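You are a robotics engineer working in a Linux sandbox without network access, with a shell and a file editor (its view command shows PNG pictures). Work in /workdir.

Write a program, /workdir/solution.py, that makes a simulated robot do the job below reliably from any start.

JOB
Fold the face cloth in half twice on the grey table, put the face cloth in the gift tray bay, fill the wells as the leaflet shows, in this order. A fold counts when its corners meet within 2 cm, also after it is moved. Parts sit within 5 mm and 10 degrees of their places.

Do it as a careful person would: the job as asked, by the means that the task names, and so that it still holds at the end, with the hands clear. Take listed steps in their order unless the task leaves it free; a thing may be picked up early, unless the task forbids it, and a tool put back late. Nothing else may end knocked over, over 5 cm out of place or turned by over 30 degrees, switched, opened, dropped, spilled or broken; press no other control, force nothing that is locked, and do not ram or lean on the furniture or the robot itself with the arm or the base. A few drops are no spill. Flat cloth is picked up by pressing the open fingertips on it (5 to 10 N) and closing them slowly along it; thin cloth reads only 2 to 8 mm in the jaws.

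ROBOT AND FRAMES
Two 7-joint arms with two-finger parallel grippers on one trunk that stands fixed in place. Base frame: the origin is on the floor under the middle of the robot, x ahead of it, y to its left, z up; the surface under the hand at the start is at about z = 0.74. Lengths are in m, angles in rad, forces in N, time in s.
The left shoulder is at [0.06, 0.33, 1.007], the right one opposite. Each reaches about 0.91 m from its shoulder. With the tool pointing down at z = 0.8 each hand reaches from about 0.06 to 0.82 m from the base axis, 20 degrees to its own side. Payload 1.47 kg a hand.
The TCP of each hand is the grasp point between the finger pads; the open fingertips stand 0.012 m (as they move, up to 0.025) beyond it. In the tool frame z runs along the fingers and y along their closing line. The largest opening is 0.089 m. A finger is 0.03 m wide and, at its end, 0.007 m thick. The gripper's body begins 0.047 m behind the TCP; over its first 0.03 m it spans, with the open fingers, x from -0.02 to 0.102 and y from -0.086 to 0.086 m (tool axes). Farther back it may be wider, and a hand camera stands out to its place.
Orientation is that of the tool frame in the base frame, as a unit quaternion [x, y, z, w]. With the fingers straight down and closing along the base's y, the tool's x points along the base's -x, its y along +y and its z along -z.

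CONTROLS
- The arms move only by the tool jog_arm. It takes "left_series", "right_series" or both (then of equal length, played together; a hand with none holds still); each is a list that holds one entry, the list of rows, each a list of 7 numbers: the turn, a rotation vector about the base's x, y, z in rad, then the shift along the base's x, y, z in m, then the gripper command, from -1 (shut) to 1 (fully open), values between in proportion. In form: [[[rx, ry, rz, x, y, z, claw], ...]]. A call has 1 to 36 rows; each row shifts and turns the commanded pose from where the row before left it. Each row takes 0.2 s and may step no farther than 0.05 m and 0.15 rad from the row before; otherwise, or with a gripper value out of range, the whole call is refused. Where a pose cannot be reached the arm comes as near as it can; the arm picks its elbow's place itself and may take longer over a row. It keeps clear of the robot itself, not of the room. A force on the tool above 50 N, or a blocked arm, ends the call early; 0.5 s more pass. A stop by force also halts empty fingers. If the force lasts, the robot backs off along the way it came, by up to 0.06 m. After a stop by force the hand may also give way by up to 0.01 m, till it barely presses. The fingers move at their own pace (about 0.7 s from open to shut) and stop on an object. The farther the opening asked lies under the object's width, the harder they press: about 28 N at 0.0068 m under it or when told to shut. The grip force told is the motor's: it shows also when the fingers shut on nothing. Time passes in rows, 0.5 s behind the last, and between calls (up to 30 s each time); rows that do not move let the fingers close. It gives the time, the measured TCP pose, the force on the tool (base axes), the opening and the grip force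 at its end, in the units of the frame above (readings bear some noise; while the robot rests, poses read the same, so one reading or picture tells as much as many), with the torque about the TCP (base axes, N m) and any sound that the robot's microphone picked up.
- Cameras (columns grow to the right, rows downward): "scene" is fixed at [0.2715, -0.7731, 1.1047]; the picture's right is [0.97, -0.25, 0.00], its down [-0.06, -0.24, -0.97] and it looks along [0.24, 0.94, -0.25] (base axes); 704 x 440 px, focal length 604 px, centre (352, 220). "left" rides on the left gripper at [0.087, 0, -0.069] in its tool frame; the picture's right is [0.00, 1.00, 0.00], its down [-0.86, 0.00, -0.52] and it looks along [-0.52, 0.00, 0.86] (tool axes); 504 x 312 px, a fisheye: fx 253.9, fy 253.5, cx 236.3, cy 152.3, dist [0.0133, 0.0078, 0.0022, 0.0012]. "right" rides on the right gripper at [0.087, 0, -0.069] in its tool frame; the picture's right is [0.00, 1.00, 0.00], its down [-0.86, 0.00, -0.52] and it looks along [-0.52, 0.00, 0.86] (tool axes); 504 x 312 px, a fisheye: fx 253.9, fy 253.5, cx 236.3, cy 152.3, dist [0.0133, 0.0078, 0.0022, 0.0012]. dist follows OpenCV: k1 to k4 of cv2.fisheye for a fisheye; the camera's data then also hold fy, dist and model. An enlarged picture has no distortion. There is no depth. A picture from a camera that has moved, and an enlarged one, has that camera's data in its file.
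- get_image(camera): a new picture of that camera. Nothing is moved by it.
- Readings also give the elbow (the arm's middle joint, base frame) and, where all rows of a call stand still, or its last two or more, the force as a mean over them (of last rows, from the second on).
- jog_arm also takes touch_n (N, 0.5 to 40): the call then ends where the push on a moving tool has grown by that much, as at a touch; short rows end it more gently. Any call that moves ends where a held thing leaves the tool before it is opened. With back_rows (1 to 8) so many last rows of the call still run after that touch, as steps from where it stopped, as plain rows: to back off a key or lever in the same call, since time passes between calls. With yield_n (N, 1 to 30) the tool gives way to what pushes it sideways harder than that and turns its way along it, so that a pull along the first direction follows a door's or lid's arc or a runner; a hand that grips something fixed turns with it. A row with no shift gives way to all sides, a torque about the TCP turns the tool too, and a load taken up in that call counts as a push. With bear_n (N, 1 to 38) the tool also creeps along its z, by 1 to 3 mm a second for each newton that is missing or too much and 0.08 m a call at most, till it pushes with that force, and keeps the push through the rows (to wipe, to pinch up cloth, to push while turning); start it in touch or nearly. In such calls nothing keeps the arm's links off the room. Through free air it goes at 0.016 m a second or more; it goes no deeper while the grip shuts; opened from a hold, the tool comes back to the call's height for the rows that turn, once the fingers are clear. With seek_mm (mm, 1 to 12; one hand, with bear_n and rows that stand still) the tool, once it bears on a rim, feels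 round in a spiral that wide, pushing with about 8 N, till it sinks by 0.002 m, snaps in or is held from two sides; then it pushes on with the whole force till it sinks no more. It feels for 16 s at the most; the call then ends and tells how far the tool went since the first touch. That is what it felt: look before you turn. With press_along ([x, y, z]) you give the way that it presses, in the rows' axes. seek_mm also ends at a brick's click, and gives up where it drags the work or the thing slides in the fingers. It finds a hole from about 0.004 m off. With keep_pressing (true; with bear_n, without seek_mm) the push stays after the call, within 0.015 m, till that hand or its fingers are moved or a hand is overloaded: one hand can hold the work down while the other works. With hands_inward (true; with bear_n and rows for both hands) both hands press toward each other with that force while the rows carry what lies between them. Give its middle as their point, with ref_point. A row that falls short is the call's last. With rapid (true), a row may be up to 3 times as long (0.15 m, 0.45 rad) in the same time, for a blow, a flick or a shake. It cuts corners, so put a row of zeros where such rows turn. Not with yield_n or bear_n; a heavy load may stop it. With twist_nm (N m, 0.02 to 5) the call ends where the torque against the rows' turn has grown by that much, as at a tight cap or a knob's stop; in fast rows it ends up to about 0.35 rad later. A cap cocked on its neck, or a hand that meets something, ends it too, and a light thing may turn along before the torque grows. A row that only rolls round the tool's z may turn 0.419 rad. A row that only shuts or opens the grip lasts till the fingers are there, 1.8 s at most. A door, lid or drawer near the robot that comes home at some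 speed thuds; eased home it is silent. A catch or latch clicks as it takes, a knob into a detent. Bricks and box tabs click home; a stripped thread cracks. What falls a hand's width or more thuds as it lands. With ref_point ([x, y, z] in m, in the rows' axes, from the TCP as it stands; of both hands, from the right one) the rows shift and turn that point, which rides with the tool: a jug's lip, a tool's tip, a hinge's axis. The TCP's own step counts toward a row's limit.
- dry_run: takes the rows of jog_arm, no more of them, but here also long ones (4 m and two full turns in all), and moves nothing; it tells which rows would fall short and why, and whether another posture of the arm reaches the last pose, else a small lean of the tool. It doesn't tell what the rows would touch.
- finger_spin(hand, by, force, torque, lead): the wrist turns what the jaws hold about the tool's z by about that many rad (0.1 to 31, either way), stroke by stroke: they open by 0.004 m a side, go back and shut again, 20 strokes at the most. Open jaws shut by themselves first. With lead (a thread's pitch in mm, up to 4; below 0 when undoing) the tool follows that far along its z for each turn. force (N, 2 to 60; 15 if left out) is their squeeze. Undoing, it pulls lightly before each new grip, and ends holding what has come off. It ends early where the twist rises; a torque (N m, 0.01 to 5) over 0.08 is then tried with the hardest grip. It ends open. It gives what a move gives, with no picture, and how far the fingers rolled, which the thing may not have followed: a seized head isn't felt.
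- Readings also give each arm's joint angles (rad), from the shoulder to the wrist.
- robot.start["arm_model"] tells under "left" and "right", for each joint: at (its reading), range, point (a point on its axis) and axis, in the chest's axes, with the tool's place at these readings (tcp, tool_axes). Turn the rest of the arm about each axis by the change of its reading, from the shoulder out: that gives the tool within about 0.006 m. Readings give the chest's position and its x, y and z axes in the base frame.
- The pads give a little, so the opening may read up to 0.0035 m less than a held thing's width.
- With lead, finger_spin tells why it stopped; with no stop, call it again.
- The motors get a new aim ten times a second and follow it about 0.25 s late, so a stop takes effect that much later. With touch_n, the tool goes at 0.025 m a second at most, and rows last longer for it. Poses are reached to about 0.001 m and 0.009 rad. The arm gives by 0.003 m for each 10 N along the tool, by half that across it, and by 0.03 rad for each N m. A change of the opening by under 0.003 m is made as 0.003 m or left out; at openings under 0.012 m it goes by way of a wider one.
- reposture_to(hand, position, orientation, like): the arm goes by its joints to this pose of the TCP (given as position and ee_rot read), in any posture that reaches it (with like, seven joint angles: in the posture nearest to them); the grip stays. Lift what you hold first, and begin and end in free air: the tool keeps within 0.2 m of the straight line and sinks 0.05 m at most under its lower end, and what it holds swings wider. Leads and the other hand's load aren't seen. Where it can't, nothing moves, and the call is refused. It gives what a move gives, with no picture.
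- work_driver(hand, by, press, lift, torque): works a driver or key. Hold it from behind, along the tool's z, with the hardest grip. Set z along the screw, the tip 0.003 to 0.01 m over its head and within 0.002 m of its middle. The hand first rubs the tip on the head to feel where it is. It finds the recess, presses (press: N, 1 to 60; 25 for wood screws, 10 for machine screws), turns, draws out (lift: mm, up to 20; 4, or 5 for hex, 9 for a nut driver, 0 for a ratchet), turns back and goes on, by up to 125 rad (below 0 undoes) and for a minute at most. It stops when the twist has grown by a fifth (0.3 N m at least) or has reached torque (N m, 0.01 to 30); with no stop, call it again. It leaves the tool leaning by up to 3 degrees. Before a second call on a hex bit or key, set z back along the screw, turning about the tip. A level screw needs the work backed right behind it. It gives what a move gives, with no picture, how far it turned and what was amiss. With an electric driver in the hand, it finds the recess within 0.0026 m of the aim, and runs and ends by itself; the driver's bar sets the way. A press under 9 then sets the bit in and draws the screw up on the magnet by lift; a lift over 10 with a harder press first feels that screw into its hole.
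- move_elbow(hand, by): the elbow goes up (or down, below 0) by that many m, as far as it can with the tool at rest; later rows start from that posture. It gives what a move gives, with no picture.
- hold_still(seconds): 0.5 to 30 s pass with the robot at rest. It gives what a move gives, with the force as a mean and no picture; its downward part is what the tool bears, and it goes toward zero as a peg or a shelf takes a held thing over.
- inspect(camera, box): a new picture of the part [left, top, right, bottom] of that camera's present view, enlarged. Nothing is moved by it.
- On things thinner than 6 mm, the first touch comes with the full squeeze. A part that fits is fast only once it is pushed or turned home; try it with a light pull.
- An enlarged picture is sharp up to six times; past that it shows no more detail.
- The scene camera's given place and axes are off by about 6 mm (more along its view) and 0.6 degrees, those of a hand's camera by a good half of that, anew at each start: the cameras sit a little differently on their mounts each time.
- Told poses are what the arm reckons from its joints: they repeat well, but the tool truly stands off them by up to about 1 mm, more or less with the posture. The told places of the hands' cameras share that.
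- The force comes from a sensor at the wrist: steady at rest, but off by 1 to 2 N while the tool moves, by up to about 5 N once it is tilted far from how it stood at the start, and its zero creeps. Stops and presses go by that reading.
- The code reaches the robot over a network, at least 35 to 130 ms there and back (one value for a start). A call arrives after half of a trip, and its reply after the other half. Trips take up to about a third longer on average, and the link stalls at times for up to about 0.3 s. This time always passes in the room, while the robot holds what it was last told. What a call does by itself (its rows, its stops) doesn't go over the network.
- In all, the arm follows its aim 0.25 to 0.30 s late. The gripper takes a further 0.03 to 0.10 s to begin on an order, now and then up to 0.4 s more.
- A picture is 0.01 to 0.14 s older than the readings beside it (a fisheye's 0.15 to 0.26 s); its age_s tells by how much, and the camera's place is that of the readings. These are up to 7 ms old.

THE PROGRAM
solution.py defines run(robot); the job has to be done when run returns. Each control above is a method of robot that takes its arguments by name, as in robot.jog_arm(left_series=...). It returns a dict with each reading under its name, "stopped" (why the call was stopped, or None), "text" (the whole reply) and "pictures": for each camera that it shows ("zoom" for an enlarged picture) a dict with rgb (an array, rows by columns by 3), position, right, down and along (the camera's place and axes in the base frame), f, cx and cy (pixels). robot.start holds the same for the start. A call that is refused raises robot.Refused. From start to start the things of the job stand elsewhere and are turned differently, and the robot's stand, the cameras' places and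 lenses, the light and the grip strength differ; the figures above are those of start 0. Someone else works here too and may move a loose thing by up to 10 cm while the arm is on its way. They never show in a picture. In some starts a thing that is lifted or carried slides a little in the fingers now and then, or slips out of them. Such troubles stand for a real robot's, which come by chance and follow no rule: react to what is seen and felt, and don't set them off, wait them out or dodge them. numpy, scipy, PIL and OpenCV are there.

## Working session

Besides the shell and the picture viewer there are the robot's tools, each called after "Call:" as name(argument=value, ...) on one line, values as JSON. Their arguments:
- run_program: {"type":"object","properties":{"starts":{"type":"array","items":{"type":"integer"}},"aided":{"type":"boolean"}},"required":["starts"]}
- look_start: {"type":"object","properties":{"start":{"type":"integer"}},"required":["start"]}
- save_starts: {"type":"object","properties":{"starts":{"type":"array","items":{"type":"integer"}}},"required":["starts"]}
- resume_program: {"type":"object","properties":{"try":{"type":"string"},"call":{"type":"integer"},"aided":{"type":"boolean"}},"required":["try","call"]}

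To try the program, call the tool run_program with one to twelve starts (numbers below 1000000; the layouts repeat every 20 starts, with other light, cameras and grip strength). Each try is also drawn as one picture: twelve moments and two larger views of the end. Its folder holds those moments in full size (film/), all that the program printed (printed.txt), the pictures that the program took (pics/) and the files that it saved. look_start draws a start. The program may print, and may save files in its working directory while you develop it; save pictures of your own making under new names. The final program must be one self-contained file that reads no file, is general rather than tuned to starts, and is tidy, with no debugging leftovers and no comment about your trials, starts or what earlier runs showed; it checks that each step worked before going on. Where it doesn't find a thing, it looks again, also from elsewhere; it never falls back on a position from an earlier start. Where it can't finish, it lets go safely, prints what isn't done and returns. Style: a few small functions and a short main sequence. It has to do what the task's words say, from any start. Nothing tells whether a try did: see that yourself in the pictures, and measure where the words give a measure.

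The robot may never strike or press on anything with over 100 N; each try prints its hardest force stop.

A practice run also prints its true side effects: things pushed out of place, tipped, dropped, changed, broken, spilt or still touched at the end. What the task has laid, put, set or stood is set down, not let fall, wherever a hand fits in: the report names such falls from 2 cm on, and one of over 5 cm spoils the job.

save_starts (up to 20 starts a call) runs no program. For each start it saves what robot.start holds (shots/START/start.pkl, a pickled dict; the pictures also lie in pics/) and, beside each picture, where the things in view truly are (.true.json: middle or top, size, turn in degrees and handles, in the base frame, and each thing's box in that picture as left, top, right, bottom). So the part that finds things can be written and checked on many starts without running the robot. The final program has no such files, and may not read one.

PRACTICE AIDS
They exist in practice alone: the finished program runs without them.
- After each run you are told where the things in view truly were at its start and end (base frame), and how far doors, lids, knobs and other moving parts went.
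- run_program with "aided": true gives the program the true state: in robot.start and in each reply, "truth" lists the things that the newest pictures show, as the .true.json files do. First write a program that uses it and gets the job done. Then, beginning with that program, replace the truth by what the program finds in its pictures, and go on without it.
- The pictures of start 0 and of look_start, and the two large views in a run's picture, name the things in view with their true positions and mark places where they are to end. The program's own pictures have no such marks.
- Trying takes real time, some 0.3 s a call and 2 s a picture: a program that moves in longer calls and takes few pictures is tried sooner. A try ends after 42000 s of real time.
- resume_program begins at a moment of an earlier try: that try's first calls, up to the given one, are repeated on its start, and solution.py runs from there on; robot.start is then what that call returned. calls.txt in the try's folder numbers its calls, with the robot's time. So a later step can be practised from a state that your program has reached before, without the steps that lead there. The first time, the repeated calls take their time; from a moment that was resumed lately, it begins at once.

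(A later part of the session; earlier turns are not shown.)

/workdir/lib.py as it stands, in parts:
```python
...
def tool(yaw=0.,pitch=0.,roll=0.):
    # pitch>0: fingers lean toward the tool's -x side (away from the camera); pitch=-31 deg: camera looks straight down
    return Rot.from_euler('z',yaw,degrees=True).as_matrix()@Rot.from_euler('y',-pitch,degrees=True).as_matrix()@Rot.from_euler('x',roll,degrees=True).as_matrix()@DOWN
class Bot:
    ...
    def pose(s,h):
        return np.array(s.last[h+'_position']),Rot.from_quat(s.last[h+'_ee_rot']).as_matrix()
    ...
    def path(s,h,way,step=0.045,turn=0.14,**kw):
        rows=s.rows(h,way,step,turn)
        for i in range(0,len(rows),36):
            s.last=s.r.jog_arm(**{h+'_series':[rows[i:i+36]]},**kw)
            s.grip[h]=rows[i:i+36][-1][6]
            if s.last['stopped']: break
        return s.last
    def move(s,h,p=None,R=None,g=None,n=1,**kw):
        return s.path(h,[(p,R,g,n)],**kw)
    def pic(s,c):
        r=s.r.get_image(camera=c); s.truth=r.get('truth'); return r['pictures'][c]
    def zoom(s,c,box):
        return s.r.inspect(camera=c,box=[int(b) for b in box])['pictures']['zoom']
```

```bash
cd /workdir; ls -R runs/002_start0; cat runs/002_start0/calls.txt; cut -c1-700 runs/002_start0/printed.txt | head -90
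```

```text
runs/002_start0:
calls.txt
film
film.png
pics
printed.txt
solution.py

runs/002_start0/film:
00_0s.png
01_0s.png
02_0s.png
03_6s.png
04_6s.png
05_6s.png
06_6s.png
07_6s.png
08_6s.png
09_6s.png
10_6s.png
11_6s.png

runs/002_start0/pics:
000_left.json
000_left.png
000_right.json
000_right.png
000_scene.json
000_scene.png
003_left.json
003_left.png
004_zoom.json
004_zoom.png
005_zoom.json
005_zoom.png
006_zoom.json
006_zoom.png
009_right.json
009_right.png
010_zoom.json
010_zoom.png
1 1.7 s jog_arm
2 3.6 s jog_arm
3 3.7 s get_image
4 3.8 s inspect
5 3.8 s inspect
6 3.9 s inspect
7 5.6 s jog_arm
8 5.7 s get_image
9 5.7 s inspect
/workdir/runs/002_start0
dict_keys(['stopped', 'text', 'time', 'left_position', 'left_ee_rot', 'left_ft_force', 'left_ft_torque', 'left_width', 'left_gripper_force', 'left_joint angles', 'left_elbow', 'right_position', 'right_ee_rot', 'right_ft_force', 'right_ft_torque', 'right_width', 'right_gripper_force', 'right_joint angles', 'right_elbow', 'chest position', 'chest axes', 'truth', 'pictures', 'arm_model'])
time: 1.7
left_position: [0.5005, 0.3294, 0.9496]
left_ee_rot: [0.002, 0.963, -0.001, -0.268]
left_ft_force: [0.0, 0.1, 0.2]
left_ft_torque: [0.0, -0.01, 0.0]
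left_width: 0.0888
left_gripper_force: 0.0
left_joint angles: [2.321, -0.642, -2.039, 1.567, -0.398, 1.808, -2.784]
left_elbow: [0.2271, 0.4401, 1.2271]
right_position: [0.4551, -0.0875, 0.9977]
right_ee_rot: [0.0, 1.0, 0.0, 0.001]
right_ft_force: [0.1, -0.1, 0.1]
right_ft_torque: [0.0, -0.01, 0.0]
right_width: 0.0888
right_gripper_force: 0.0
right_joint angles: [0.476, -0.04, 0.073, 1.998, 0.002, 1.182, -2.594]
right_elbow: [0.0939, -0.3082, 1.3021]
left joints allow a turn about the tool's z of: [0.873, -6.109]
chest position: [0.0003, 0.0001, 1.007]
chest axes: [[1.0, -0.0002, 0.0], [0.0002, 1.0, -0.0001], [0.0, 0.0001, 1.0]] dict_keys(['stopped', 'text', 'time', 'left_position', 'left_ee_rot', 'left_ft_force', 'left_ft_torque', 'left_width', 'left_gripper_force', 'left_joint angles', 'left_elbow', 'right_position', 'right_ee_rot', 'right_ft_force', 'right_ft_torque', 'right_width', 'right_gripper_force', 'right_joint angles', 'right_elbow', "left joints allow a turn about the tool's z of", 'chest position', 'chest axes', 'truth', 'pictures']) dict_keys([])
time: 3.6
left_position: [0.5003, 0.3299, 0.9495]
left_ee_rot: [0.002, 0.964, -0.001, -0.267]
left_ft_force: [-0.1, 0.2, -0.2]
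left_ft_torque: [-0.03, 0.0, 0.01]
left_width: 0.0888
left_gripper_force: 0.0
left_joint angles: [2.318, -0.642, -2.037, 1.569, -0.398, 1.806, -2.784]
left_elbow: [0.2272, 0.441, 1.2272]
right_position: [0.5497, -0.0001, 0.9808]
right_ee_rot: [0.0, 1.0, 0.0, 0.001]
right_ft_force: [-0.1, -0.1, 0.1]
right_ft_torque: [0.01, -0.01, -0.01]
right_width: 0.0888
right_gripper_force: 0.0
right_joint angles: [0.513, 0.407, 0.103, 1.468, -0.044, 1.267, -2.522]
right_elbow: [0.2, -0.2449, 1.255]
right joints allow a turn about the tool's z of: [6.109, -0.524]
chest position: [0.0002, 0.0001, 1.007]
chest axes: [[1.0, 0.0, 0.0], [0.0, 1.0, 0.0], [0.0, 0.0, 1.0]]
taken dict_keys(['stopped', 'text', 'taken', 'truth', 'pictures'])
2.26 times; it has an f, cx and cy of its own {'position': array([0.4608, 0.3308, 1.0532]), 'right': array([ 0.0027,  1.    , -0.0053]), 'down': array([ 1.    , -0.0027,  0.0033]), 'along': array([ 0.0033, -0.0053, -1.    ]), 'f': 574.5, 'cx': 252.7, 'cy': 252.5, 'age_s': 0.236, 'rgb': (504, 504, 3)}
0.46 times; it has an f, cx and cy of its own {'position': array([0.4608, 0.3308, 1.0532]), 'right': array([ 0.0028,  1.    , -0.0054]), 'down': array([ 1.    , -0.0027,  0.0033]), 'along': array([ 0.0033, -0.0054, -1.    ]), 'f': 117.5, 'cx': 251.8, 'cy': 251.8, 'age_s': 0.239, 'rgb': (504, 504, 3)}
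2.00 times; it has an f, cx and cy of its own {'position': array([ 0.2715, -0.7731,  1.1047]), 'right': array([ 0.9694, -0.2455,  0.    ]), 'down': array([-0.0607, -0.2397, -0.9689]), 'along': array([ 0.2379,  0.9393, -0.2473]), 'f': 1208.9, 'cx': 0.0, 'cy': 240.0, 'age_s': 0.035, 'rgb': (440, 704, 3)}
2.01 times; it has an f, cx and cy of its own {'position': array([ 5.1880e-01, -4.0000e-04,  1.0237e+00]), 'right': array([-0.    ,  1.    , -0.0019]), 'down': array([0.6937, 0.0013, 0.7202]), 'along': array([ 0.7202, -0.0013, -0.6937]), 'f': 509.6, 'cx': 252.6, 'cy': 306.4, 'age_s': 0.193, 'rgb': (504, 504, 3)}
[{'name': 'face cloth', 'centre': [0.56, 0.334, 0.76], 'corners': [[0.536, 0.193, 0.743], [0.621, 0.228, 0.759], [0.662, 0.394, 0.744], [0.511, 0.422, 0.745]], 'top_z': 0.797, 'own_corners': [[0.576, 0.407, 0.743], [0.504, 0.344, 0.743], [0.536, 0.193, 0.743], [0.662, 0.394, 0.744]], 'lies_open': 0.36}, {'name': 'grey table', 'top': [0.709, 0.311, 0.74], 'size': [0.97, 0.74], 'yaw': -90.0}, {'name': 'gift tray bay', 'top': [0.626, 0.091, 0.744], 'size': [0.186, 0.192], 'yaw': -90.0}, {'name': 'yellow guest soap', 'centre': [0.447, 0.114, 0.752], 'size': [0.038, 0.038, 0.025], 'yaw': 146.0, 'tilt': 0, 'foot_top_z': [0.74, 0.765]}, {'name': 'orange guest soap', 'centre': [0.39, 0.038, 0.752], 
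```

```bash
cd /workdir; python3 -c "
import cv2,numpy as np
d='runs/002_start0/pics/'
cv2.imwrite('v/a.png',np.hstack([cv2.imread(d+n+'.png') for n in ['004_zoom','005_zoom','010_zoom']]))"
```

```text
(no output)
```

View /workdir/v/a.png

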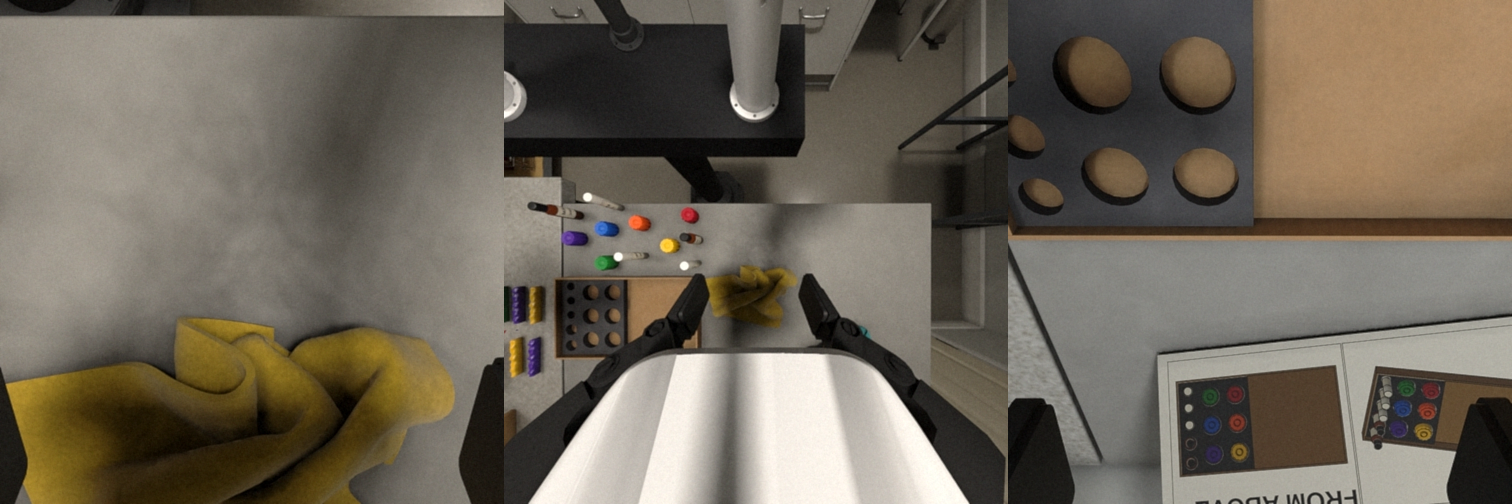

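View /workdir/runs/002_start0/pics/006_zoom.png

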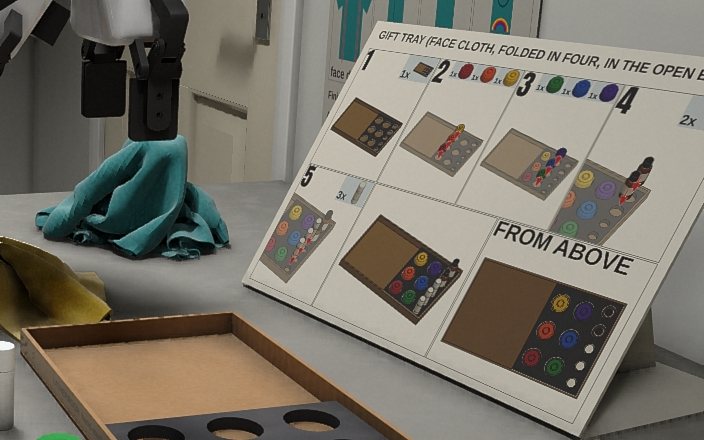

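```bash
cd /workdir; cat > viz.py <<'EOF'
import numpy as np, cv2, json
def load(base):
    p=json.load(open(base+'.json')); p={k:(np.array(v) if isinstance(v,list) else v) for k,v in p.items()}
    p['rgb']=cv2.imread(base+'.png')[:,:,::-1].copy(); return p
def project(p,P):
    d=np.asarray(P,float)-p['position']; x,y,z=d@p['right'],d@p['down'],d@p['along']
    if p.get('model')=='fisheye':
        r=np.hypot(x,y)+1e-12; t=np.arctan2(r,z); k=p['dist']
        td=t*(1+k[0]*t**2+k[1]*t**4+k[2]*t**6+k[3]*t**8)
        return np.stack([p['cx']+p['f']*td*x/r,p['cy']+p['fy']*td*y/r],-1)
    z=np.where(z>1e-3,z,1e-9)
    return np.stack([p['cx']+p['f']*x/z,p['cy']+p['f']*y/z],-1)
def top(p,x0,x1,y0,y1,z=0.74,res=0.001,grid=0.1):
    xs=np.arange(x1,x0,-res); ys=np.arange(y1,y0,-res)
    X,Y=np.meshgrid(xs,ys,indexing='ij')
    uv=project(p,np.stack([X,Y,np.full_like(X,z)],-1)).astype(np.float32)
    im=cv2.remap(np.ascontiguousarray(p['rgb'][:,:,::-1]),uv[...,0],uv[...,1],cv2.INTER_LINEAR)
    if grid:
        for x in np.arange(np.ceil(x0/grid)*grid,x1,grid):
            r=int((x1-x)/res); cv2.line(im,(0,r),(8,r),(0,0,255),1); cv2.putText(im,f'{x:.1f}',(10,r+4),0,0.4,(0,0,255),1)
        for y in np.arange(np.ceil(y0/grid)*grid,y1,grid):
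            c=int((y1-y)/res); cv2.line(im,(c,0),(c,8),(0,0,255),1); cv2.putText(im,f'{y:.1f}',(c-10,20),0,0.4,(0,0,255),1)
    return im
EOF
python3 -c "
from viz import *
import pickle
ims=[]
for i,c in [(0,'left'),(3,'left'),(14,'left'),(6,'scene')]:
    p=pickle.load(open(f'shots/{i}/start.pkl','rb'))['pictures'][c]
    ims.append(top(p,0.25,1.05,-0.3,0.9,res=0.0017))
cv2.imwrite('v/a.png',np.vstack([np.hstack(ims[:2]),np.hstack(ims[2:])]))
import json
for i in range(20):
    T={}
    for c in ['scene','left','right']:
        for t in json.load(open(f'shots/{i}/pics/000_{c}.true.json'))['things']:
            T[t['name']+str(t.get('centre'))]=t
    g=[t for t in T.values() if t['name']=='grey table'][0]['top']
    P=np.array([t['centre'] for t in T.values() if any(k in t['name'] for k in ['guest','vial','balm'])])-g
    D=np.linalg.norm(P[:,None,:2]-P[None,:,:2],axis=2)+np.eye(len(P))
    print(i,g[:2],len(P),P.min(0)[:2].round(3),P.max(0)[:2].round(3),D.min().round(3), [list(p[:2].round(3)) for p in P if p[1]>-0.12])
" | sed 's/np.float64//g'
```

```text
0 [0.709, 0.311] 11 [-0.362 -0.443] [-0.217 -0.129] 0.06 []
1 [0.809, 0.211] 11 [-0.346 -0.487] [-0.23  -0.106] 0.053 [[(-0.241), (-0.11)], [(-0.312), (-0.106)]]
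2 [0.759, 0.261] 11 [-0.35  -0.422] [-0.226 -0.064] 0.047 [[(-0.35), (-0.064)]]
3 [0.759, 0.361] 11 [-0.359 -0.445] [-0.231 -0.117] 0.043 [[(-0.231), (-0.117)]]
4 [0.659, 0.161] 11 [-0.355 -0.472] [-0.209 -0.041] 0.054 [[(-0.355), (-0.041)]]
5 [0.809, 0.311] 11 [-0.361 -0.444] [-0.229 -0.112] 0.043 [[(-0.361), (-0.112)]]
6 [0.809, 0.311] 11 [-0.352 -0.476] [-0.223 -0.114] 0.053 [[(-0.254), (-0.114)]]
7 [0.709, 0.261] 11 [-0.344 -0.444] [-0.23  -0.117] 0.05 [[(-0.234), (-0.118)], [(-0.302), (-0.117)]]
8 [0.759, 0.211] 11 [-0.354 -0.46 ] [-0.226 -0.039] 0.049 [[(-0.238), (-0.108)], [(-0.354), (-0.039)]]
9 [0.709, 0.261] 11 [-0.363 -0.421] [-0.223 -0.109] 0.05 [[(-0.223), (-0.109)]]
10 [0.659, 0.211] 11 [-0.356 -0.473] [-0.217 -0.06 ] 0.068 [[(-0.217), (-0.106)], [(-0.352), (-0.06)]]
11 [0.709, 0.211] 11 [-0.347 -0.452] [-0.225 -0.021] 0.042 [[(-0.347), (-0.021)]]
12 [0.709, 0.211] 11 [-0.358 -0.446] [-0.231 -0.118] 0.048 [[(-0.236), (-0.118)]]
13 [0.709, 0.261] 11 [-0.346 -0.449] [-0.211 -0.053] 0.056 [[(-0.346), (-0.053)], [(-0.229), (-0.107)]]
14 [0.709, 0.161] 10 [-0.343 -0.448] [-0.226 -0.146] 0.052 []
15 [0.709, 0.261] 11 [-0.346 -0.462] [-0.222 -0.133] 0.052 []
16 [0.659, 0.311] 11 [-0.359 -0.447] [-0.218 -0.135] 0.059 []
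17 [0.709, 0.261] 11 [-0.362 -0.418] [-0.23  -0.055] 0.055 [[(-0.35), (-0.055)]]
18 [0.709, 0.311] 11 [-0.35  -0.451] [-0.237 -0.129] 0.042 []
19 [0.709, 0.311] 11 [-0.366 -0.415] [-0.222 -0.009] 0.052 [[(-0.233), (-0.009)], [(-0.251), (-0.109)]]
```

View /workdir/v/a.png

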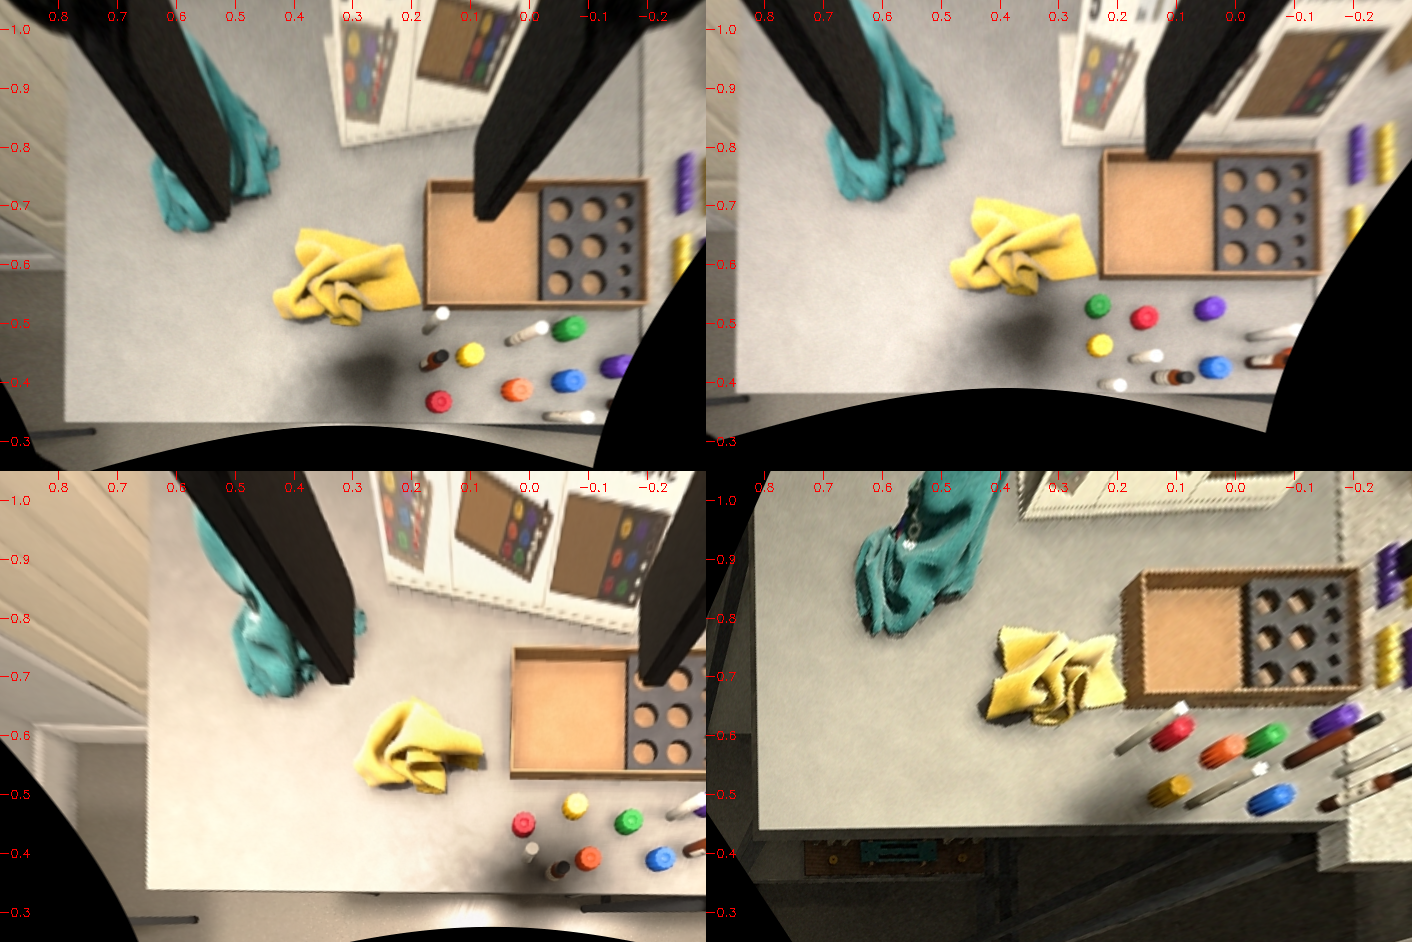

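```bash
cd /workdir; cat >> lib.py <<'EOF'
def claw(w): return float(np.clip(w/0.0888*2-1,-1,1))
def tip(w): return np.sqrt(0.055**2-(w/2-0.0089)**2)-0.04204+0.012
def short(r,h='left'):
    return f"t={r['time']} p={r[h+'_position']} F={r[h+'_ft_force']} w={r[h+'_width']} gf={r[h+'_gripper_force']} stop={r['stopped']}"
def cloth(b,c='left'):
    b.pic(c)
    t=[t for t in b.truth if t['name']=='face cloth']
    return t[0] if t else None
EOF
cat > solution.py <<'EOF'
import sys,os,time
sys.path.insert(0,'/workdir')
from lib import *
def pinch(b,xy,yaw,w=0.04,f=7):
    R=tool(yaw)
    b.move('left',[*xy,0.86],R,claw(w))
    b.move('left',[*xy,0.74+tip(w)+0.02])
    r=b.move('left',[*xy,0.74+tip(w)-0.01],touch_n=4); print('touch',short(r))
    r=b.move('left',n=3,bear_n=f); print('bear',short(r))
    r=b.move('left',g=-1,n=10,bear_n=f); print('shut',short(r))
    print(r['text'])
def run(robot):
    b=Bot(robot)
    b.move('right',[0.35,-0.05,0.98],tool(60,50))
    t0=time.time()
    pinch(b,[0.647,0.378],45)
    b.zoom('left',[136,150,336,312])
    r=b.move('left',[0.64,0.38,0.82],step=0.02); print(short(r), cloth(b))
    b.zoom('left',[136,150,336,312])
    r=b.move('left',[0.56,0.36,1.22],tool(0)); print(short(r), cloth(b))
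    robot.hold_still(seconds=1)
    print(cloth(b,'right'))
    print(cloth(b,'scene'))
    r=b.path('left',[([0.50,0.28,1.18],),([0.50,0.33,1.05],),([0.50,0.68,0.785],)],step=0.03); print(short(r), cloth(b))
    b.move('left',g=claw(0.04),n=3)
    b.move('left',[0.5,0.68,0.9])
    b.move('left',[0.42,0.45,1.1],tool(0,-15),1)
    print(cloth(b))
    b.zoom('left',[86,2,386,302])
EOF
```

```text
(no output)
```

Call:
run_program(starts=[0], aided=true)

```text
start 0: the program ran to its end; ended at 31 s after 22 calls; force stops 0; side effects: none; picture: runs/003_start0/film.png
truly, at the start (base frame, m): face cloth middle [0.56, 0.334, 0.76], its own corners [[0.576, 0.407, 0.743], [0.504, 0.344, 0.743], [0.536, 0.193, 0.743], [0.662, 0.394, 0.744]], 36% lying open; grey table top [0.709, 0.311, 0.74], turned -90.0 degrees; gift tray bay top [0.626, 0.091, 0.744], turned -90.0 degrees; yellow guest soap middle [0.447, 0.114, 0.752], turned 146.0 degrees; orange guest soap middle [0.39, 0.038, 0.752], turned 7.0 degrees; red guest soap middle [0.371, 0.165, 0.752], turned -144.0 degrees; purple guest soap middle [0.429, -0.128, 0.752], turned -21.0 degrees; blue guest soap middle [0.405, -0.046, 0.752], turned -168.0 degrees; green guest soap middle [0.49, -0.047, 0.752], turned 87.0 degrees; bath oil vial middle [0.432, 0.182, 0.774], turned 108.0 degrees; bath oil vial middle [0.367, -0.132, 0.774], turned -144.0 degrees; lip balm stick middle [0.492, 0.181, 0.772], turned 75.0 degrees; lip balm stick middle [0.473, 0.042, 0.772], turned -123.0 degrees; lip balm stick middle [0.347, -0.022, 0.772], turned 83.0 degrees; gift tray middle [0.626, 0.013, 0.752], turned -90.0 degrees; yellow soap strip middle [0.599, -0.236, 0.747], turned -1.0 degrees
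truly, at the end (base frame, m): face cloth middle [0.463, 0.531, 0.753], its own corners [[0.516, 0.51, 0.743], [0.396, 0.363, 0.744], [0.483, 0.458, 0.752], [0.488, 0.721, 0.761]], 47% lying open; grey table top [0.709, 0.311, 0.74], turned -90.0 degrees; gift tray bay top [0.626, 0.091, 0.744], turned -90.0 degrees; yellow guest soap middle [0.447, 0.114, 0.752], turned 146.0 degrees; orange guest soap middle [0.39, 0.038, 0.752], turned 7.0 degrees; red guest soap middle [0.371, 0.165, 0.752], turned -144.0 degrees; purple guest soap middle [0.429, -0.128, 0.752], turned -21.0 degrees; blue guest soap middle [0.405, -0.046, 0.752], turned -168.0 degrees; green guest soap middle [0.49, -0.047, 0.752], turned 87.0 degrees; bath oil vial middle [0.432, 0.182, 0.774], turned 108.0 degrees; bath oil vial middle [0.367, -0.132, 0.774], turned -144.0 degrees; lip balm stick middle [0.492, 0.181, 0.772], turned 75.0 degrees; lip balm stick middle [0.473, 0.042, 0.772], turned -123.0 degrees; lip balm stick middle [0.347, -0.022, 0.772], turned 83.0 degrees; gift tray middle [0.626, 0.013, 0.752], turned -90.0 degrees; yellow soap strip middle [0.599, -0.236, 0.747], turned -1.0 degrees
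ight_ft_force: [-0.5, -0.4, -0.2]
right_mean force: [-0.55, -0.09, -0.13]
right_ft_torque: [0.05, -0.06, -0.09]
right_width: 0.0888
right_gripper_force: 0.1
right_joint angles: [1.246, -0.709, -0.789, 2.923, -0.728, 0.003, -3.061]
right_elbow: [0.0431, -0.4959, 1.254]
left joints allow a turn about the tool's z of: [1.222, -6.109]
chest position: [-0.0, 0.0, 1.007]
chest axes: [[1.0, 0.0, 0.0002], [0.0, 1.0, 0.0001], [-0.0002, -0.0001, 1.0]]
t=12.9 p=[0.6377, 0.3791, 0.8153] F=[0.1, 0.0, 0.0] w=0.0036 gf=27.5 stop=None {'name': 'face cloth', 'centre': [0.562, 0.337, 0.762], 'corners': [[0.549, 0.191, 0.743], [0.609, 0.226, 0.743], [0.657, 0.397, 0.796], [0.508, 0.421, 0.743]], 'top_z': 0.799, 'own_corners': [[0.575, 0.408, 0.743], [0.504, 0.344, 0.743], [0.549, 0.191, 0.743], [0.657, 0.397, 0.796]], 'lies_open': 0.34}
t=16.4 p=[0.5609, 0.3608, 1.2201] F=[-0.3, -0.2, -0.3] w=0.0036 gf=28.1 stop=None {'name': 'face cloth', 'centre': [0.533, 0.359, 1.035], 'corners': [[0.46, 0.336, 0.926], [0.566, 0.318, 0.974], [0.611, 0.376, 0.957], [0.482, 0.416, 0.964]], 'top_z': 1.204, 'own_corners': [[0.548, 0.376, 0.96], [0.525, 0.331, 0.858], [0.529, 0.302, 0.979], [0.585, 0.361, 1.202]], 'lies_open': 0.15}
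{'name': 'face cloth', 'centre': [0.537, 0.359, 1.034], 'corners': [[0.468, 0.337, 0.923], [0.6, 0.337, 0.968], [0.614, 0.381, 0.951], [0.489, 0.416, 0.961]], 'top_z': 1.203, 'own_corners': [[0.555, 0.375, 0.96], [0.535, 0.336, 0.856], [0.525, 0.306, 0.977], [0.585, 0.36, 1.201]], 'lies_open': 0.15}
{'name': 'face cloth', 'centre': [0.536, 0.359, 1.034], 'corners': [[0.467, 0.334, 0.923], [0.6, 0.339, 0.968], [0.611, 0.384, 0.951], [0.474, 0.408, 0.958]], 'top_z': 1.203, 'own_corners': [[0.553, 0.376, 0.96], [0.533, 0.335, 0.857], [0.526, 0.306, 0.977], [0.585, 0.36, 1.201]], 'lies_open': 0.15}
t=24.7 p=[0.4981, 0.6788, 0.7826] F=[-0.1, -0.1, 0.1] w=0.0036 gf=27.2 stop=None {'name': 'face cloth', 'centre': [0.464, 0.531, 0.753], 'corners': [[0.465, 0.677, 0.76], [0.396, 0.363, 0.744], [0.56, 0.462, 0.752], [0.522, 0.68, 0.765]], 'top_z': 0.778, 'own_corners': [[0.516, 0.51, 0.743], [0.396, 0.363, 0.744], [0.483, 0.458, 0.752], [0.522, 0.68, 0.765]], 'lies_open': 0.46}
{'name': 'face cloth', 'centre': [0.463, 0.531, 0.753], 'corners': [[0.452, 0.665, 0.75], [0.396, 0.363, 0.744], [0.56, 0.462, 0.751], [0.488, 0.721, 0.761]], 'top_z': 0.778, 'own_corners': [[0.516, 0.51, 0.743], [0.396, 0.363, 0.744], [0.483, 0.458, 0.752], [0.488, 0.721, 0.761]], 'lies_open': 0.47}
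```

```bash
cd /workdir; d=$(ls -d runs/* | tail -1); cat $d/printed.txt; ls $d/pics/*.png
```

```text
touch t=7.3 p=[0.6471, 0.3778, 0.7676] F=[-0.1, 0.4, 2.3] w=0.0404 gf=0.7 stop=stopped in row 1 (left hand): the force on the tool changed by as much as was asked; the commanded pose now lies on the row's line, as far along as the tool got
bear t=8.5 p=[0.6471, 0.3778, 0.7669] F=[0.2, 0.5, 5.5] w=0.0408 gf=0.8 stop=None
shut t=11.7 p=[0.6484, 0.378, 0.7687] F=[-1.0, 0.5, 7.2] w=0.0036 gf=28.1 stop=None
time: 11.7
left_position: [0.6484, 0.378, 0.7687]
left_ee_rot: [-0.383, 0.924, 0.001, 0.002]
left_ft_force: [-1.0, 0.5, 7.2]
left_mean force: [-0.37, 0.38, 7.31]
left_ft_torque: [0.04, -0.05, 0.02]
left_width: 0.0036
left_gripper_force: 28.1
left_joint angles: [0.579, 0.867, -0.82, 1.674, 0.756, 0.946, -2.885]
left_elbow: [0.287, 0.2271, 1.1691]
right_position: [0.3498, -0.0499, 0.9796]
right_ee_rot: [-0.452, 0.786, 0.21, 0.365]
right_ft_force: [-0.5, -0.4, -0.2]
right_mean force: [-0.55, -0.09, -0.13]
right_ft_torque: [0.05, -0.06, -0.09]
right_width: 0.0888
right_gripper_force: 0.1
right_joint angles: [1.246, -0.709, -0.789, 2.923, -0.728, 0.003, -3.061]
right_elbow: [0.0431, -0.4959, 1.254]
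left joints allow a turn about the tool's z of: [1.222, -6.109]
chest position: [-0.0, 0.0, 1.007]
chest axes: [[1.0, 0.0, 0.0002], [0.0, 1.0, 0.0001], [-0.0002, -0.0001, 1.0]]
t=12.9 p=[0.6377, 0.3791, 0.8153] F=[0.1, 0.0, 0.0] w=0.0036 gf=27.5 stop=None {'name': 'face cloth', 'centre': [0.562, 0.337, 0.762], 'corners': [[0.549, 0.191, 0.743], [0.609, 0.226, 0.743], [0.657, 0.397, 0.796], [0.508, 0.421, 0.743]], 'top_z': 0.799, 'own_corners': [[0.575, 0.408, 0.743], [0.504, 0.344, 0.743], [0.549, 0.191, 0.743], [0.657, 0.397, 0.796]], 'lies_open': 0.34}
t=16.4 p=[0.5609, 0.3608, 1.2201] F=[-0.3, -0.2, -0.3] w=0.0036 gf=28.1 stop=None {'name': 'face cloth', 'centre': [0.533, 0.359, 1.035], 'corners': [[0.46, 0.336, 0.926], [0.566, 0.318, 0.974], [0.611, 0.376, 0.957], [0.482, 0.416, 0.964]], 'top_z': 1.204, 'own_corners': [[0.548, 0.376, 0.96], [0.525, 0.331, 0.858], [0.529, 0.302, 0.979], [0.585, 0.361, 1.202]], 'lies_open': 0.15}
{'name': 'face cloth', 'centre': [0.537, 0.359, 1.034], 'corners': [[0.468, 0.337, 0.923], [0.6, 0.337, 0.968], [0.614, 0.381, 0.951], [0.489, 0.416, 0.961]], 'top_z': 1.203, 'own_corners': [[0.555, 0.375, 0.96], [0.535, 0.336, 0.856], [0.525, 0.306, 0.977], [0.585, 0.36, 1.201]], 'lies_open': 0.15}
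{'name': 'face cloth', 'centre': [0.536, 0.359, 1.034], 'corners': [[0.467, 0.334, 0.923], [0.6, 0.339, 0.968], [0.611, 0.384, 0.951], [0.474, 0.408, 0.958]], 'top_z': 1.203, 'own_corners': [[0.553, 0.376, 0.96], [0.533, 0.335, 0.857], [0.526, 0.306, 0.977], [0.585, 0.36, 1.201]], 'lies_open': 0.15}
t=24.7 p=[0.4981, 0.6788, 0.7826] F=[-0.1, -0.1, 0.1] w=0.0036 gf=27.2 stop=None {'name': 'face cloth', 'centre': [0.464, 0.531, 0.753], 'corners': [[0.465, 0.677, 0.76], [0.396, 0.363, 0.744], [0.56, 0.462, 0.752], [0.522, 0.68, 0.765]], 'top_z': 0.778, 'own_corners': [[0.516, 0.51, 0.743], [0.396, 0.363, 0.744], [0.483, 0.458, 0.752], [0.522, 0.68, 0.765]], 'lies_open': 0.46}
{'name': 'face cloth', 'centre': [0.463, 0.531, 0.753], 'corners': [[0.452, 0.665, 0.75], [0.396, 0.363, 0.744], [0.56, 0.462, 0.751], [0.488, 0.721, 0.761]], 'top_z': 0.778, 'own_corners': [[0.516, 0.51, 0.743], [0.396, 0.363, 0.744], [0.483, 0.458, 0.752], [0.488, 0.721, 0.761]], 'lies_open': 0.47}
runs/003_start0/pics/000_left.png
runs/003_start0/pics/000_right.png
runs/003_start0/pics/000_scene.png
runs/003_start0/pics/009_zoom.png
runs/003_start0/pics/011_left.png
runs/003_start0/pics/012_zoom.png
runs/003_start0/pics/014_left.png
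runs/003_start0/pics/017_right.png
runs/003_start0/pics/018_scene.png
runs/003_start0/pics/021_left.png
runs/003_start0/pics/026_left.png
runs/003_start0/pics/027_zoom.png
```

```bash
cd /workdir; cat > mont.py <<'EOF'
import sys,cv2,numpy as np
def montage(ims,cols=3,h=400):
    ims=[cv2.resize(i,(int(i.shape[1]*h/i.shape[0]),h),interpolation=cv2.INTER_AREA) for i in ims]
    rows=[np.hstack(ims[i:i+cols]) for i in range(0,len(ims),cols)]
    W=max(r.shape[1] for r in rows)
    return np.vstack([np.pad(r,((0,0),(0,W-r.shape[1]),(0,0))) for r in rows])
if __name__=='__main__':
    cols,h=int(sys.argv[1]),int(sys.argv[2]); ims=[]
    for f in sys.argv[3:]:
        im=cv2.imread(f); cv2.putText(im,f.split('/')[-1][:-4],(5,20),0,0.6,(0,0,255),2); ims.append(im)
    cv2.imwrite('/workdir/v/a.png',montage(ims,cols,h))
EOF
d=runs/003_start0/pics; python3 mont.py 3 380 $d/009_zoom.png $d/012_zoom.png $d/014_left.png $d/017_right.png $d/018_scene.png $d/027_zoom.png; ls -l --time-style=full-iso runs/003_start0 runs/003_start0/pics | cut -c30-; cat runs/003_start0/calls.txt | tr '\n' ';'; which gcc g++ cc clang rustc go tcc; pip list 2>/dev/null
```

```text
397 1970-01-01 00:00:00.000000000 +0000 calls.txt
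096 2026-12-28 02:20:12.349099392 +0000 film
641 1970-01-01 00:00:00.000000000 +0000 film.png
096 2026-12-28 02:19:58.330367962 +0000 pics
340 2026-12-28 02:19:57.233098754 +0000 printed.txt
155 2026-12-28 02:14:18.615487439 +0000 solution.py



72 1970-01-01 00:00:00.000000000 +0000 000_left.json
61 1970-01-01 00:00:00.000000000 +0000 000_left.png
73 1970-01-01 00:00:00.000000000 +0000 000_right.json
22 1970-01-01 00:00:00.000000000 +0000 000_right.png
99 1970-01-01 00:00:00.000000000 +0000 000_scene.json
33 1970-01-01 00:00:00.000000000 +0000 000_scene.png
97 1970-01-01 00:00:00.000000000 +0000 009_zoom.json
44 1970-01-01 00:00:00.000000000 +0000 009_zoom.png
72 1970-01-01 00:00:00.000000000 +0000 011_left.json
46 1970-01-01 00:00:00.000000000 +0000 011_left.png
96 1970-01-01 00:00:00.000000000 +0000 012_zoom.json
57 1970-01-01 00:00:00.000000000 +0000 012_zoom.png
70 1970-01-01 00:00:00.000000000 +0000 014_left.json
85 1970-01-01 00:00:00.000000000 +0000 014_left.png
75 1970-01-01 00:00:00.000000000 +0000 017_right.json
89 1970-01-01 00:00:00.000000000 +0000 017_right.png
99 1970-01-01 00:00:00.000000000 +0000 018_scene.json
99 1970-01-01 00:00:00.000000000 +0000 018_scene.png
72 1970-01-01 00:00:00.000000000 +0000 021_left.json
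56 1970-01-01 00:00:00.000000000 +0000 021_left.png
69 1970-01-01 00:00:00.000000000 +0000 026_left.json
85 1970-01-01 00:00:00.000000000 +0000 026_left.png
95 1970-01-01 00:00:00.000000000 +0000 027_zoom.json
74 1970-01-01 00:00:00.000000000 +0000 027_zoom.png
1 2.6 s jog_arm;2 4.7 s jog_arm;3 5.7 s jog_arm;4 7.3 s jog_arm;5 8.5 s jog_arm;6 11.7 s jog_arm;7 11.7 s inspect;8 12.9 s jog_arm;9 13.0 s get_image;10 13.0 s inspect;11 16.4 s jog_arm;12 16.5 s get_image;13 18.1 s hold_still;14 18.1 s get_image;15 18.2 s get_image;16 24.7 s jog_arm;17 24.8 s get_image;18 26.7 s jog_arm;19 28.2 s jog_arm;20 30.6 s jog_arm;21 30.6 s get_image;22 30.7 s inspect;which: no gcc in (/usr/local/sbin:/usr/local/bin:/usr/sbin:/usr/bin:/sbin:/bin)
which: no g++ in (/usr/local/sbin:/usr/local/bin:/usr/sbin:/usr/bin:/sbin:/bin)
which: no cc in (/usr/local/sbin:/usr/local/bin:/usr/sbin:/usr/bin:/sbin:/bin)
which: no clang in (/usr/local/sbin:/usr/local/bin:/usr/sbin:/usr/bin:/sbin:/bin)
which: no rustc in (/usr/local/sbin:/usr/local/bin:/usr/sbin:/usr/bin:/sbin:/bin)
which: no go in (/usr/local/sbin:/usr/local/bin:/usr/sbin:/usr/bin:/sbin:/bin)
which: no tcc in (/usr/local/sbin:/usr/local/bin:/usr/sbin:/usr/bin:/sbin:/bin)
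```

View /workdir/v/a.png

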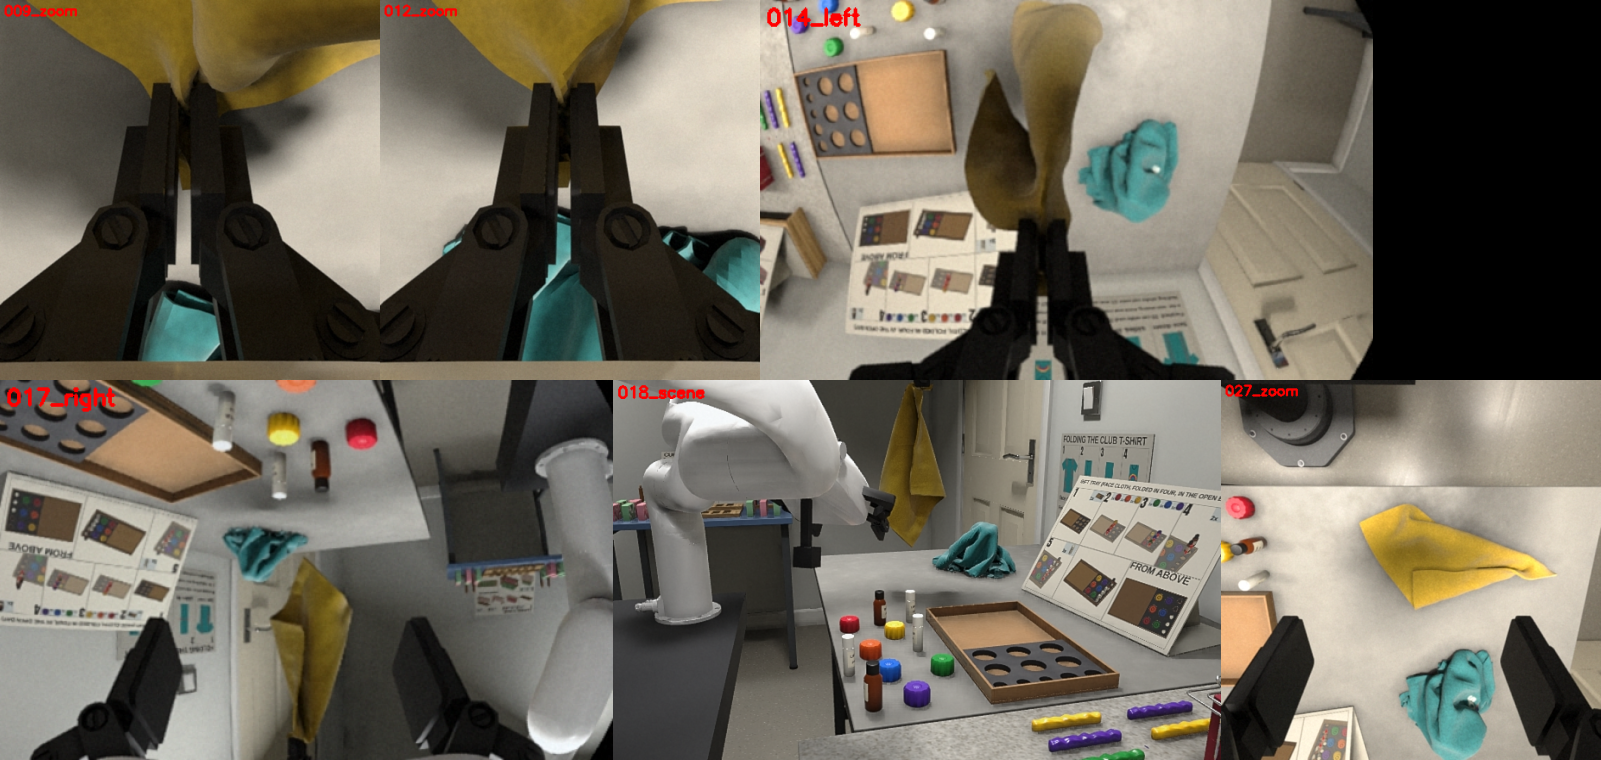

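```bash
cd /workdir; cat >> lib.py <<'EOF'
import os,time,json,pickle
def start_no(): return int(os.getcwd().split('start')[-1].split('_')[0])
class Timed:
    def __init__(s,r): s._r=r; s.start=r.start; s.Refused=r.Refused; s.f=open('timing.txt','w'); s.t=0
    def __getattr__(s,n):
        def f(**k):
            t=time.time(); r=getattr(s._r,n)(**k); T=r.get('time',s.t)
            s.f.write(f'{n} real {time.time()-t:.1f} sim {T-s.t:.1f} at {T} wall {time.strftime("%H:%M:%S")}\n'); s.f.flush(); s.t=T
            return r
        return f
def log(*a):
    with open('log.txt','a') as f: print(*a,file=f)
def unit(v): v=np.array(v,float); return v/np.linalg.norm(v)
def yaw_in(y,lo=-35): return (y-lo)%180+lo
def top_view(b,c,tag):
    b.move('left',[c[0]+0.02,c[1],1.09],tool(0,-22),1)
    r=b.r.inspect(camera='left',box=[86,2,386,302])
    t=[t for t in r['truth'] if t['name']=='face cloth'][0]
    pickle.dump((r['pictures']['zoom'],t),open(f'top_{tag}.pkl','wb'))
    log(tag,'t',b.last['time'],t['own_corners'],t['lies_open'],t['top_z'])
    return t
def pinch(b,xy,yaw,w=0.04,f=7,h='left',n=6,pitch=0):
    R=tool(yaw,pitch); a=R[:,2]
    P=np.array([*xy,0.74+0.015*abs(np.sin(np.radians(pitch)))])-a*tip(w)
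    b.path(h,[(P+[0,0,0.08],R,claw(w)),(P+[0,0,0.010],None,None,2)])
    r=b.move(h,P-[0,0,0.01],touch_n=4); log('  touch',short(r,h)[:90])
    r=b.move(h,g=-1,n=n,bear_n=f,press_along=[0,0,-1]); log('  shut',short(r,h))
    return r
EOF
cat > solution.py <<'EOF'
import sys,os,time
sys.path.insert(0,'/workdir')
from lib import *
def pull(b,t,k,goal,radial,lift=0.02,inset=0.018):
    c=np.array(t['own_corners'][k][:2]); m=np.array(t['centre'][:2]); goal=np.array(goal)
    u=unit(c-m); a=np.degrees(np.arctan2(u[1],u[0]))
    yaw=yaw_in(a+(90 if radial else 0))
    pinch(b,c-u*inset,yaw)
    v=unit(goal-C); a2=np.degrees(np.arctan2(v[1],v[0])); dy=(a2-a+180)%360-180
    yaw2=np.clip(yaw+dy,-40,200)
    p=b.pose('left')[0]; q=goal-v*inset
    r=b.path('left',[(p+[0,0,lift],),([*q,p[2]+lift],tool(yaw2)),([*q,p[2]+0.003],),(None,None,claw(0.045),2),([*q,0.85],)],step=0.04)
C=np.array([0.495,0.43])
G={2:(0.625,0.30),3:(0.625,0.56),0:(0.365,0.56),1:(0.365,0.30)}
def run(robot):
    b=Bot(Timed(robot)); s=start_no()
    T={t['name']:t for t in robot.start['truth']}
    if s in(0,20):
        t=top_view(b,C,'0')
        for i,k in enumerate([3,1,0,2] if s==0 else [1,0,3,2]):
            pull(b,t,k,G[k],radial=True)
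            t=top_view(b,C,str(i+1))
    if s==40:
        pinch(b,[0.650,0.381],135)
        b.path('left',[([0.62,0.38,0.85],),([0.56,0.36,1.16],tool(90)),([0.50,0.30,1.14],),(None,None,None,3),([0.50,0.33,1.05],),([0.50,0.66,0.775],),(None,None,claw(0.04),2),([0.5,0.66,0.86],)],step=0.04)
        t=top_view(b,C,'1')
    if s==60:
        b.move('right',[0.55,-0.04,0.98],tool(0,-22))
        b.zoom('right',[86,2,386,302])
        p=np.array(T['green guest soap']['centre'])
        b.path('right',[(p+[0,0,0.1],tool(0),claw(0.06)),([*p[:2],0.74+0.025+0.012],)])
        r=b.move('right',g=claw(0.03),n=3); log(short(r,'right'))
        b.zoom('right',[136,112,336,312])
        b.path('right',[(p+[0,0,0.12],),([0.56,-0.085,0.87],)])
        b.zoom('right',[136,112,336,312])
        b.r.hold_still(seconds=3)
        b.path('right',[(p+[0,0,0.12],),([*p[:2],0.74+0.025+0.012],),(None,None,claw(0.06),2),(p+[0,0,0.12],)])
EOF
```

```text
(no output)
```

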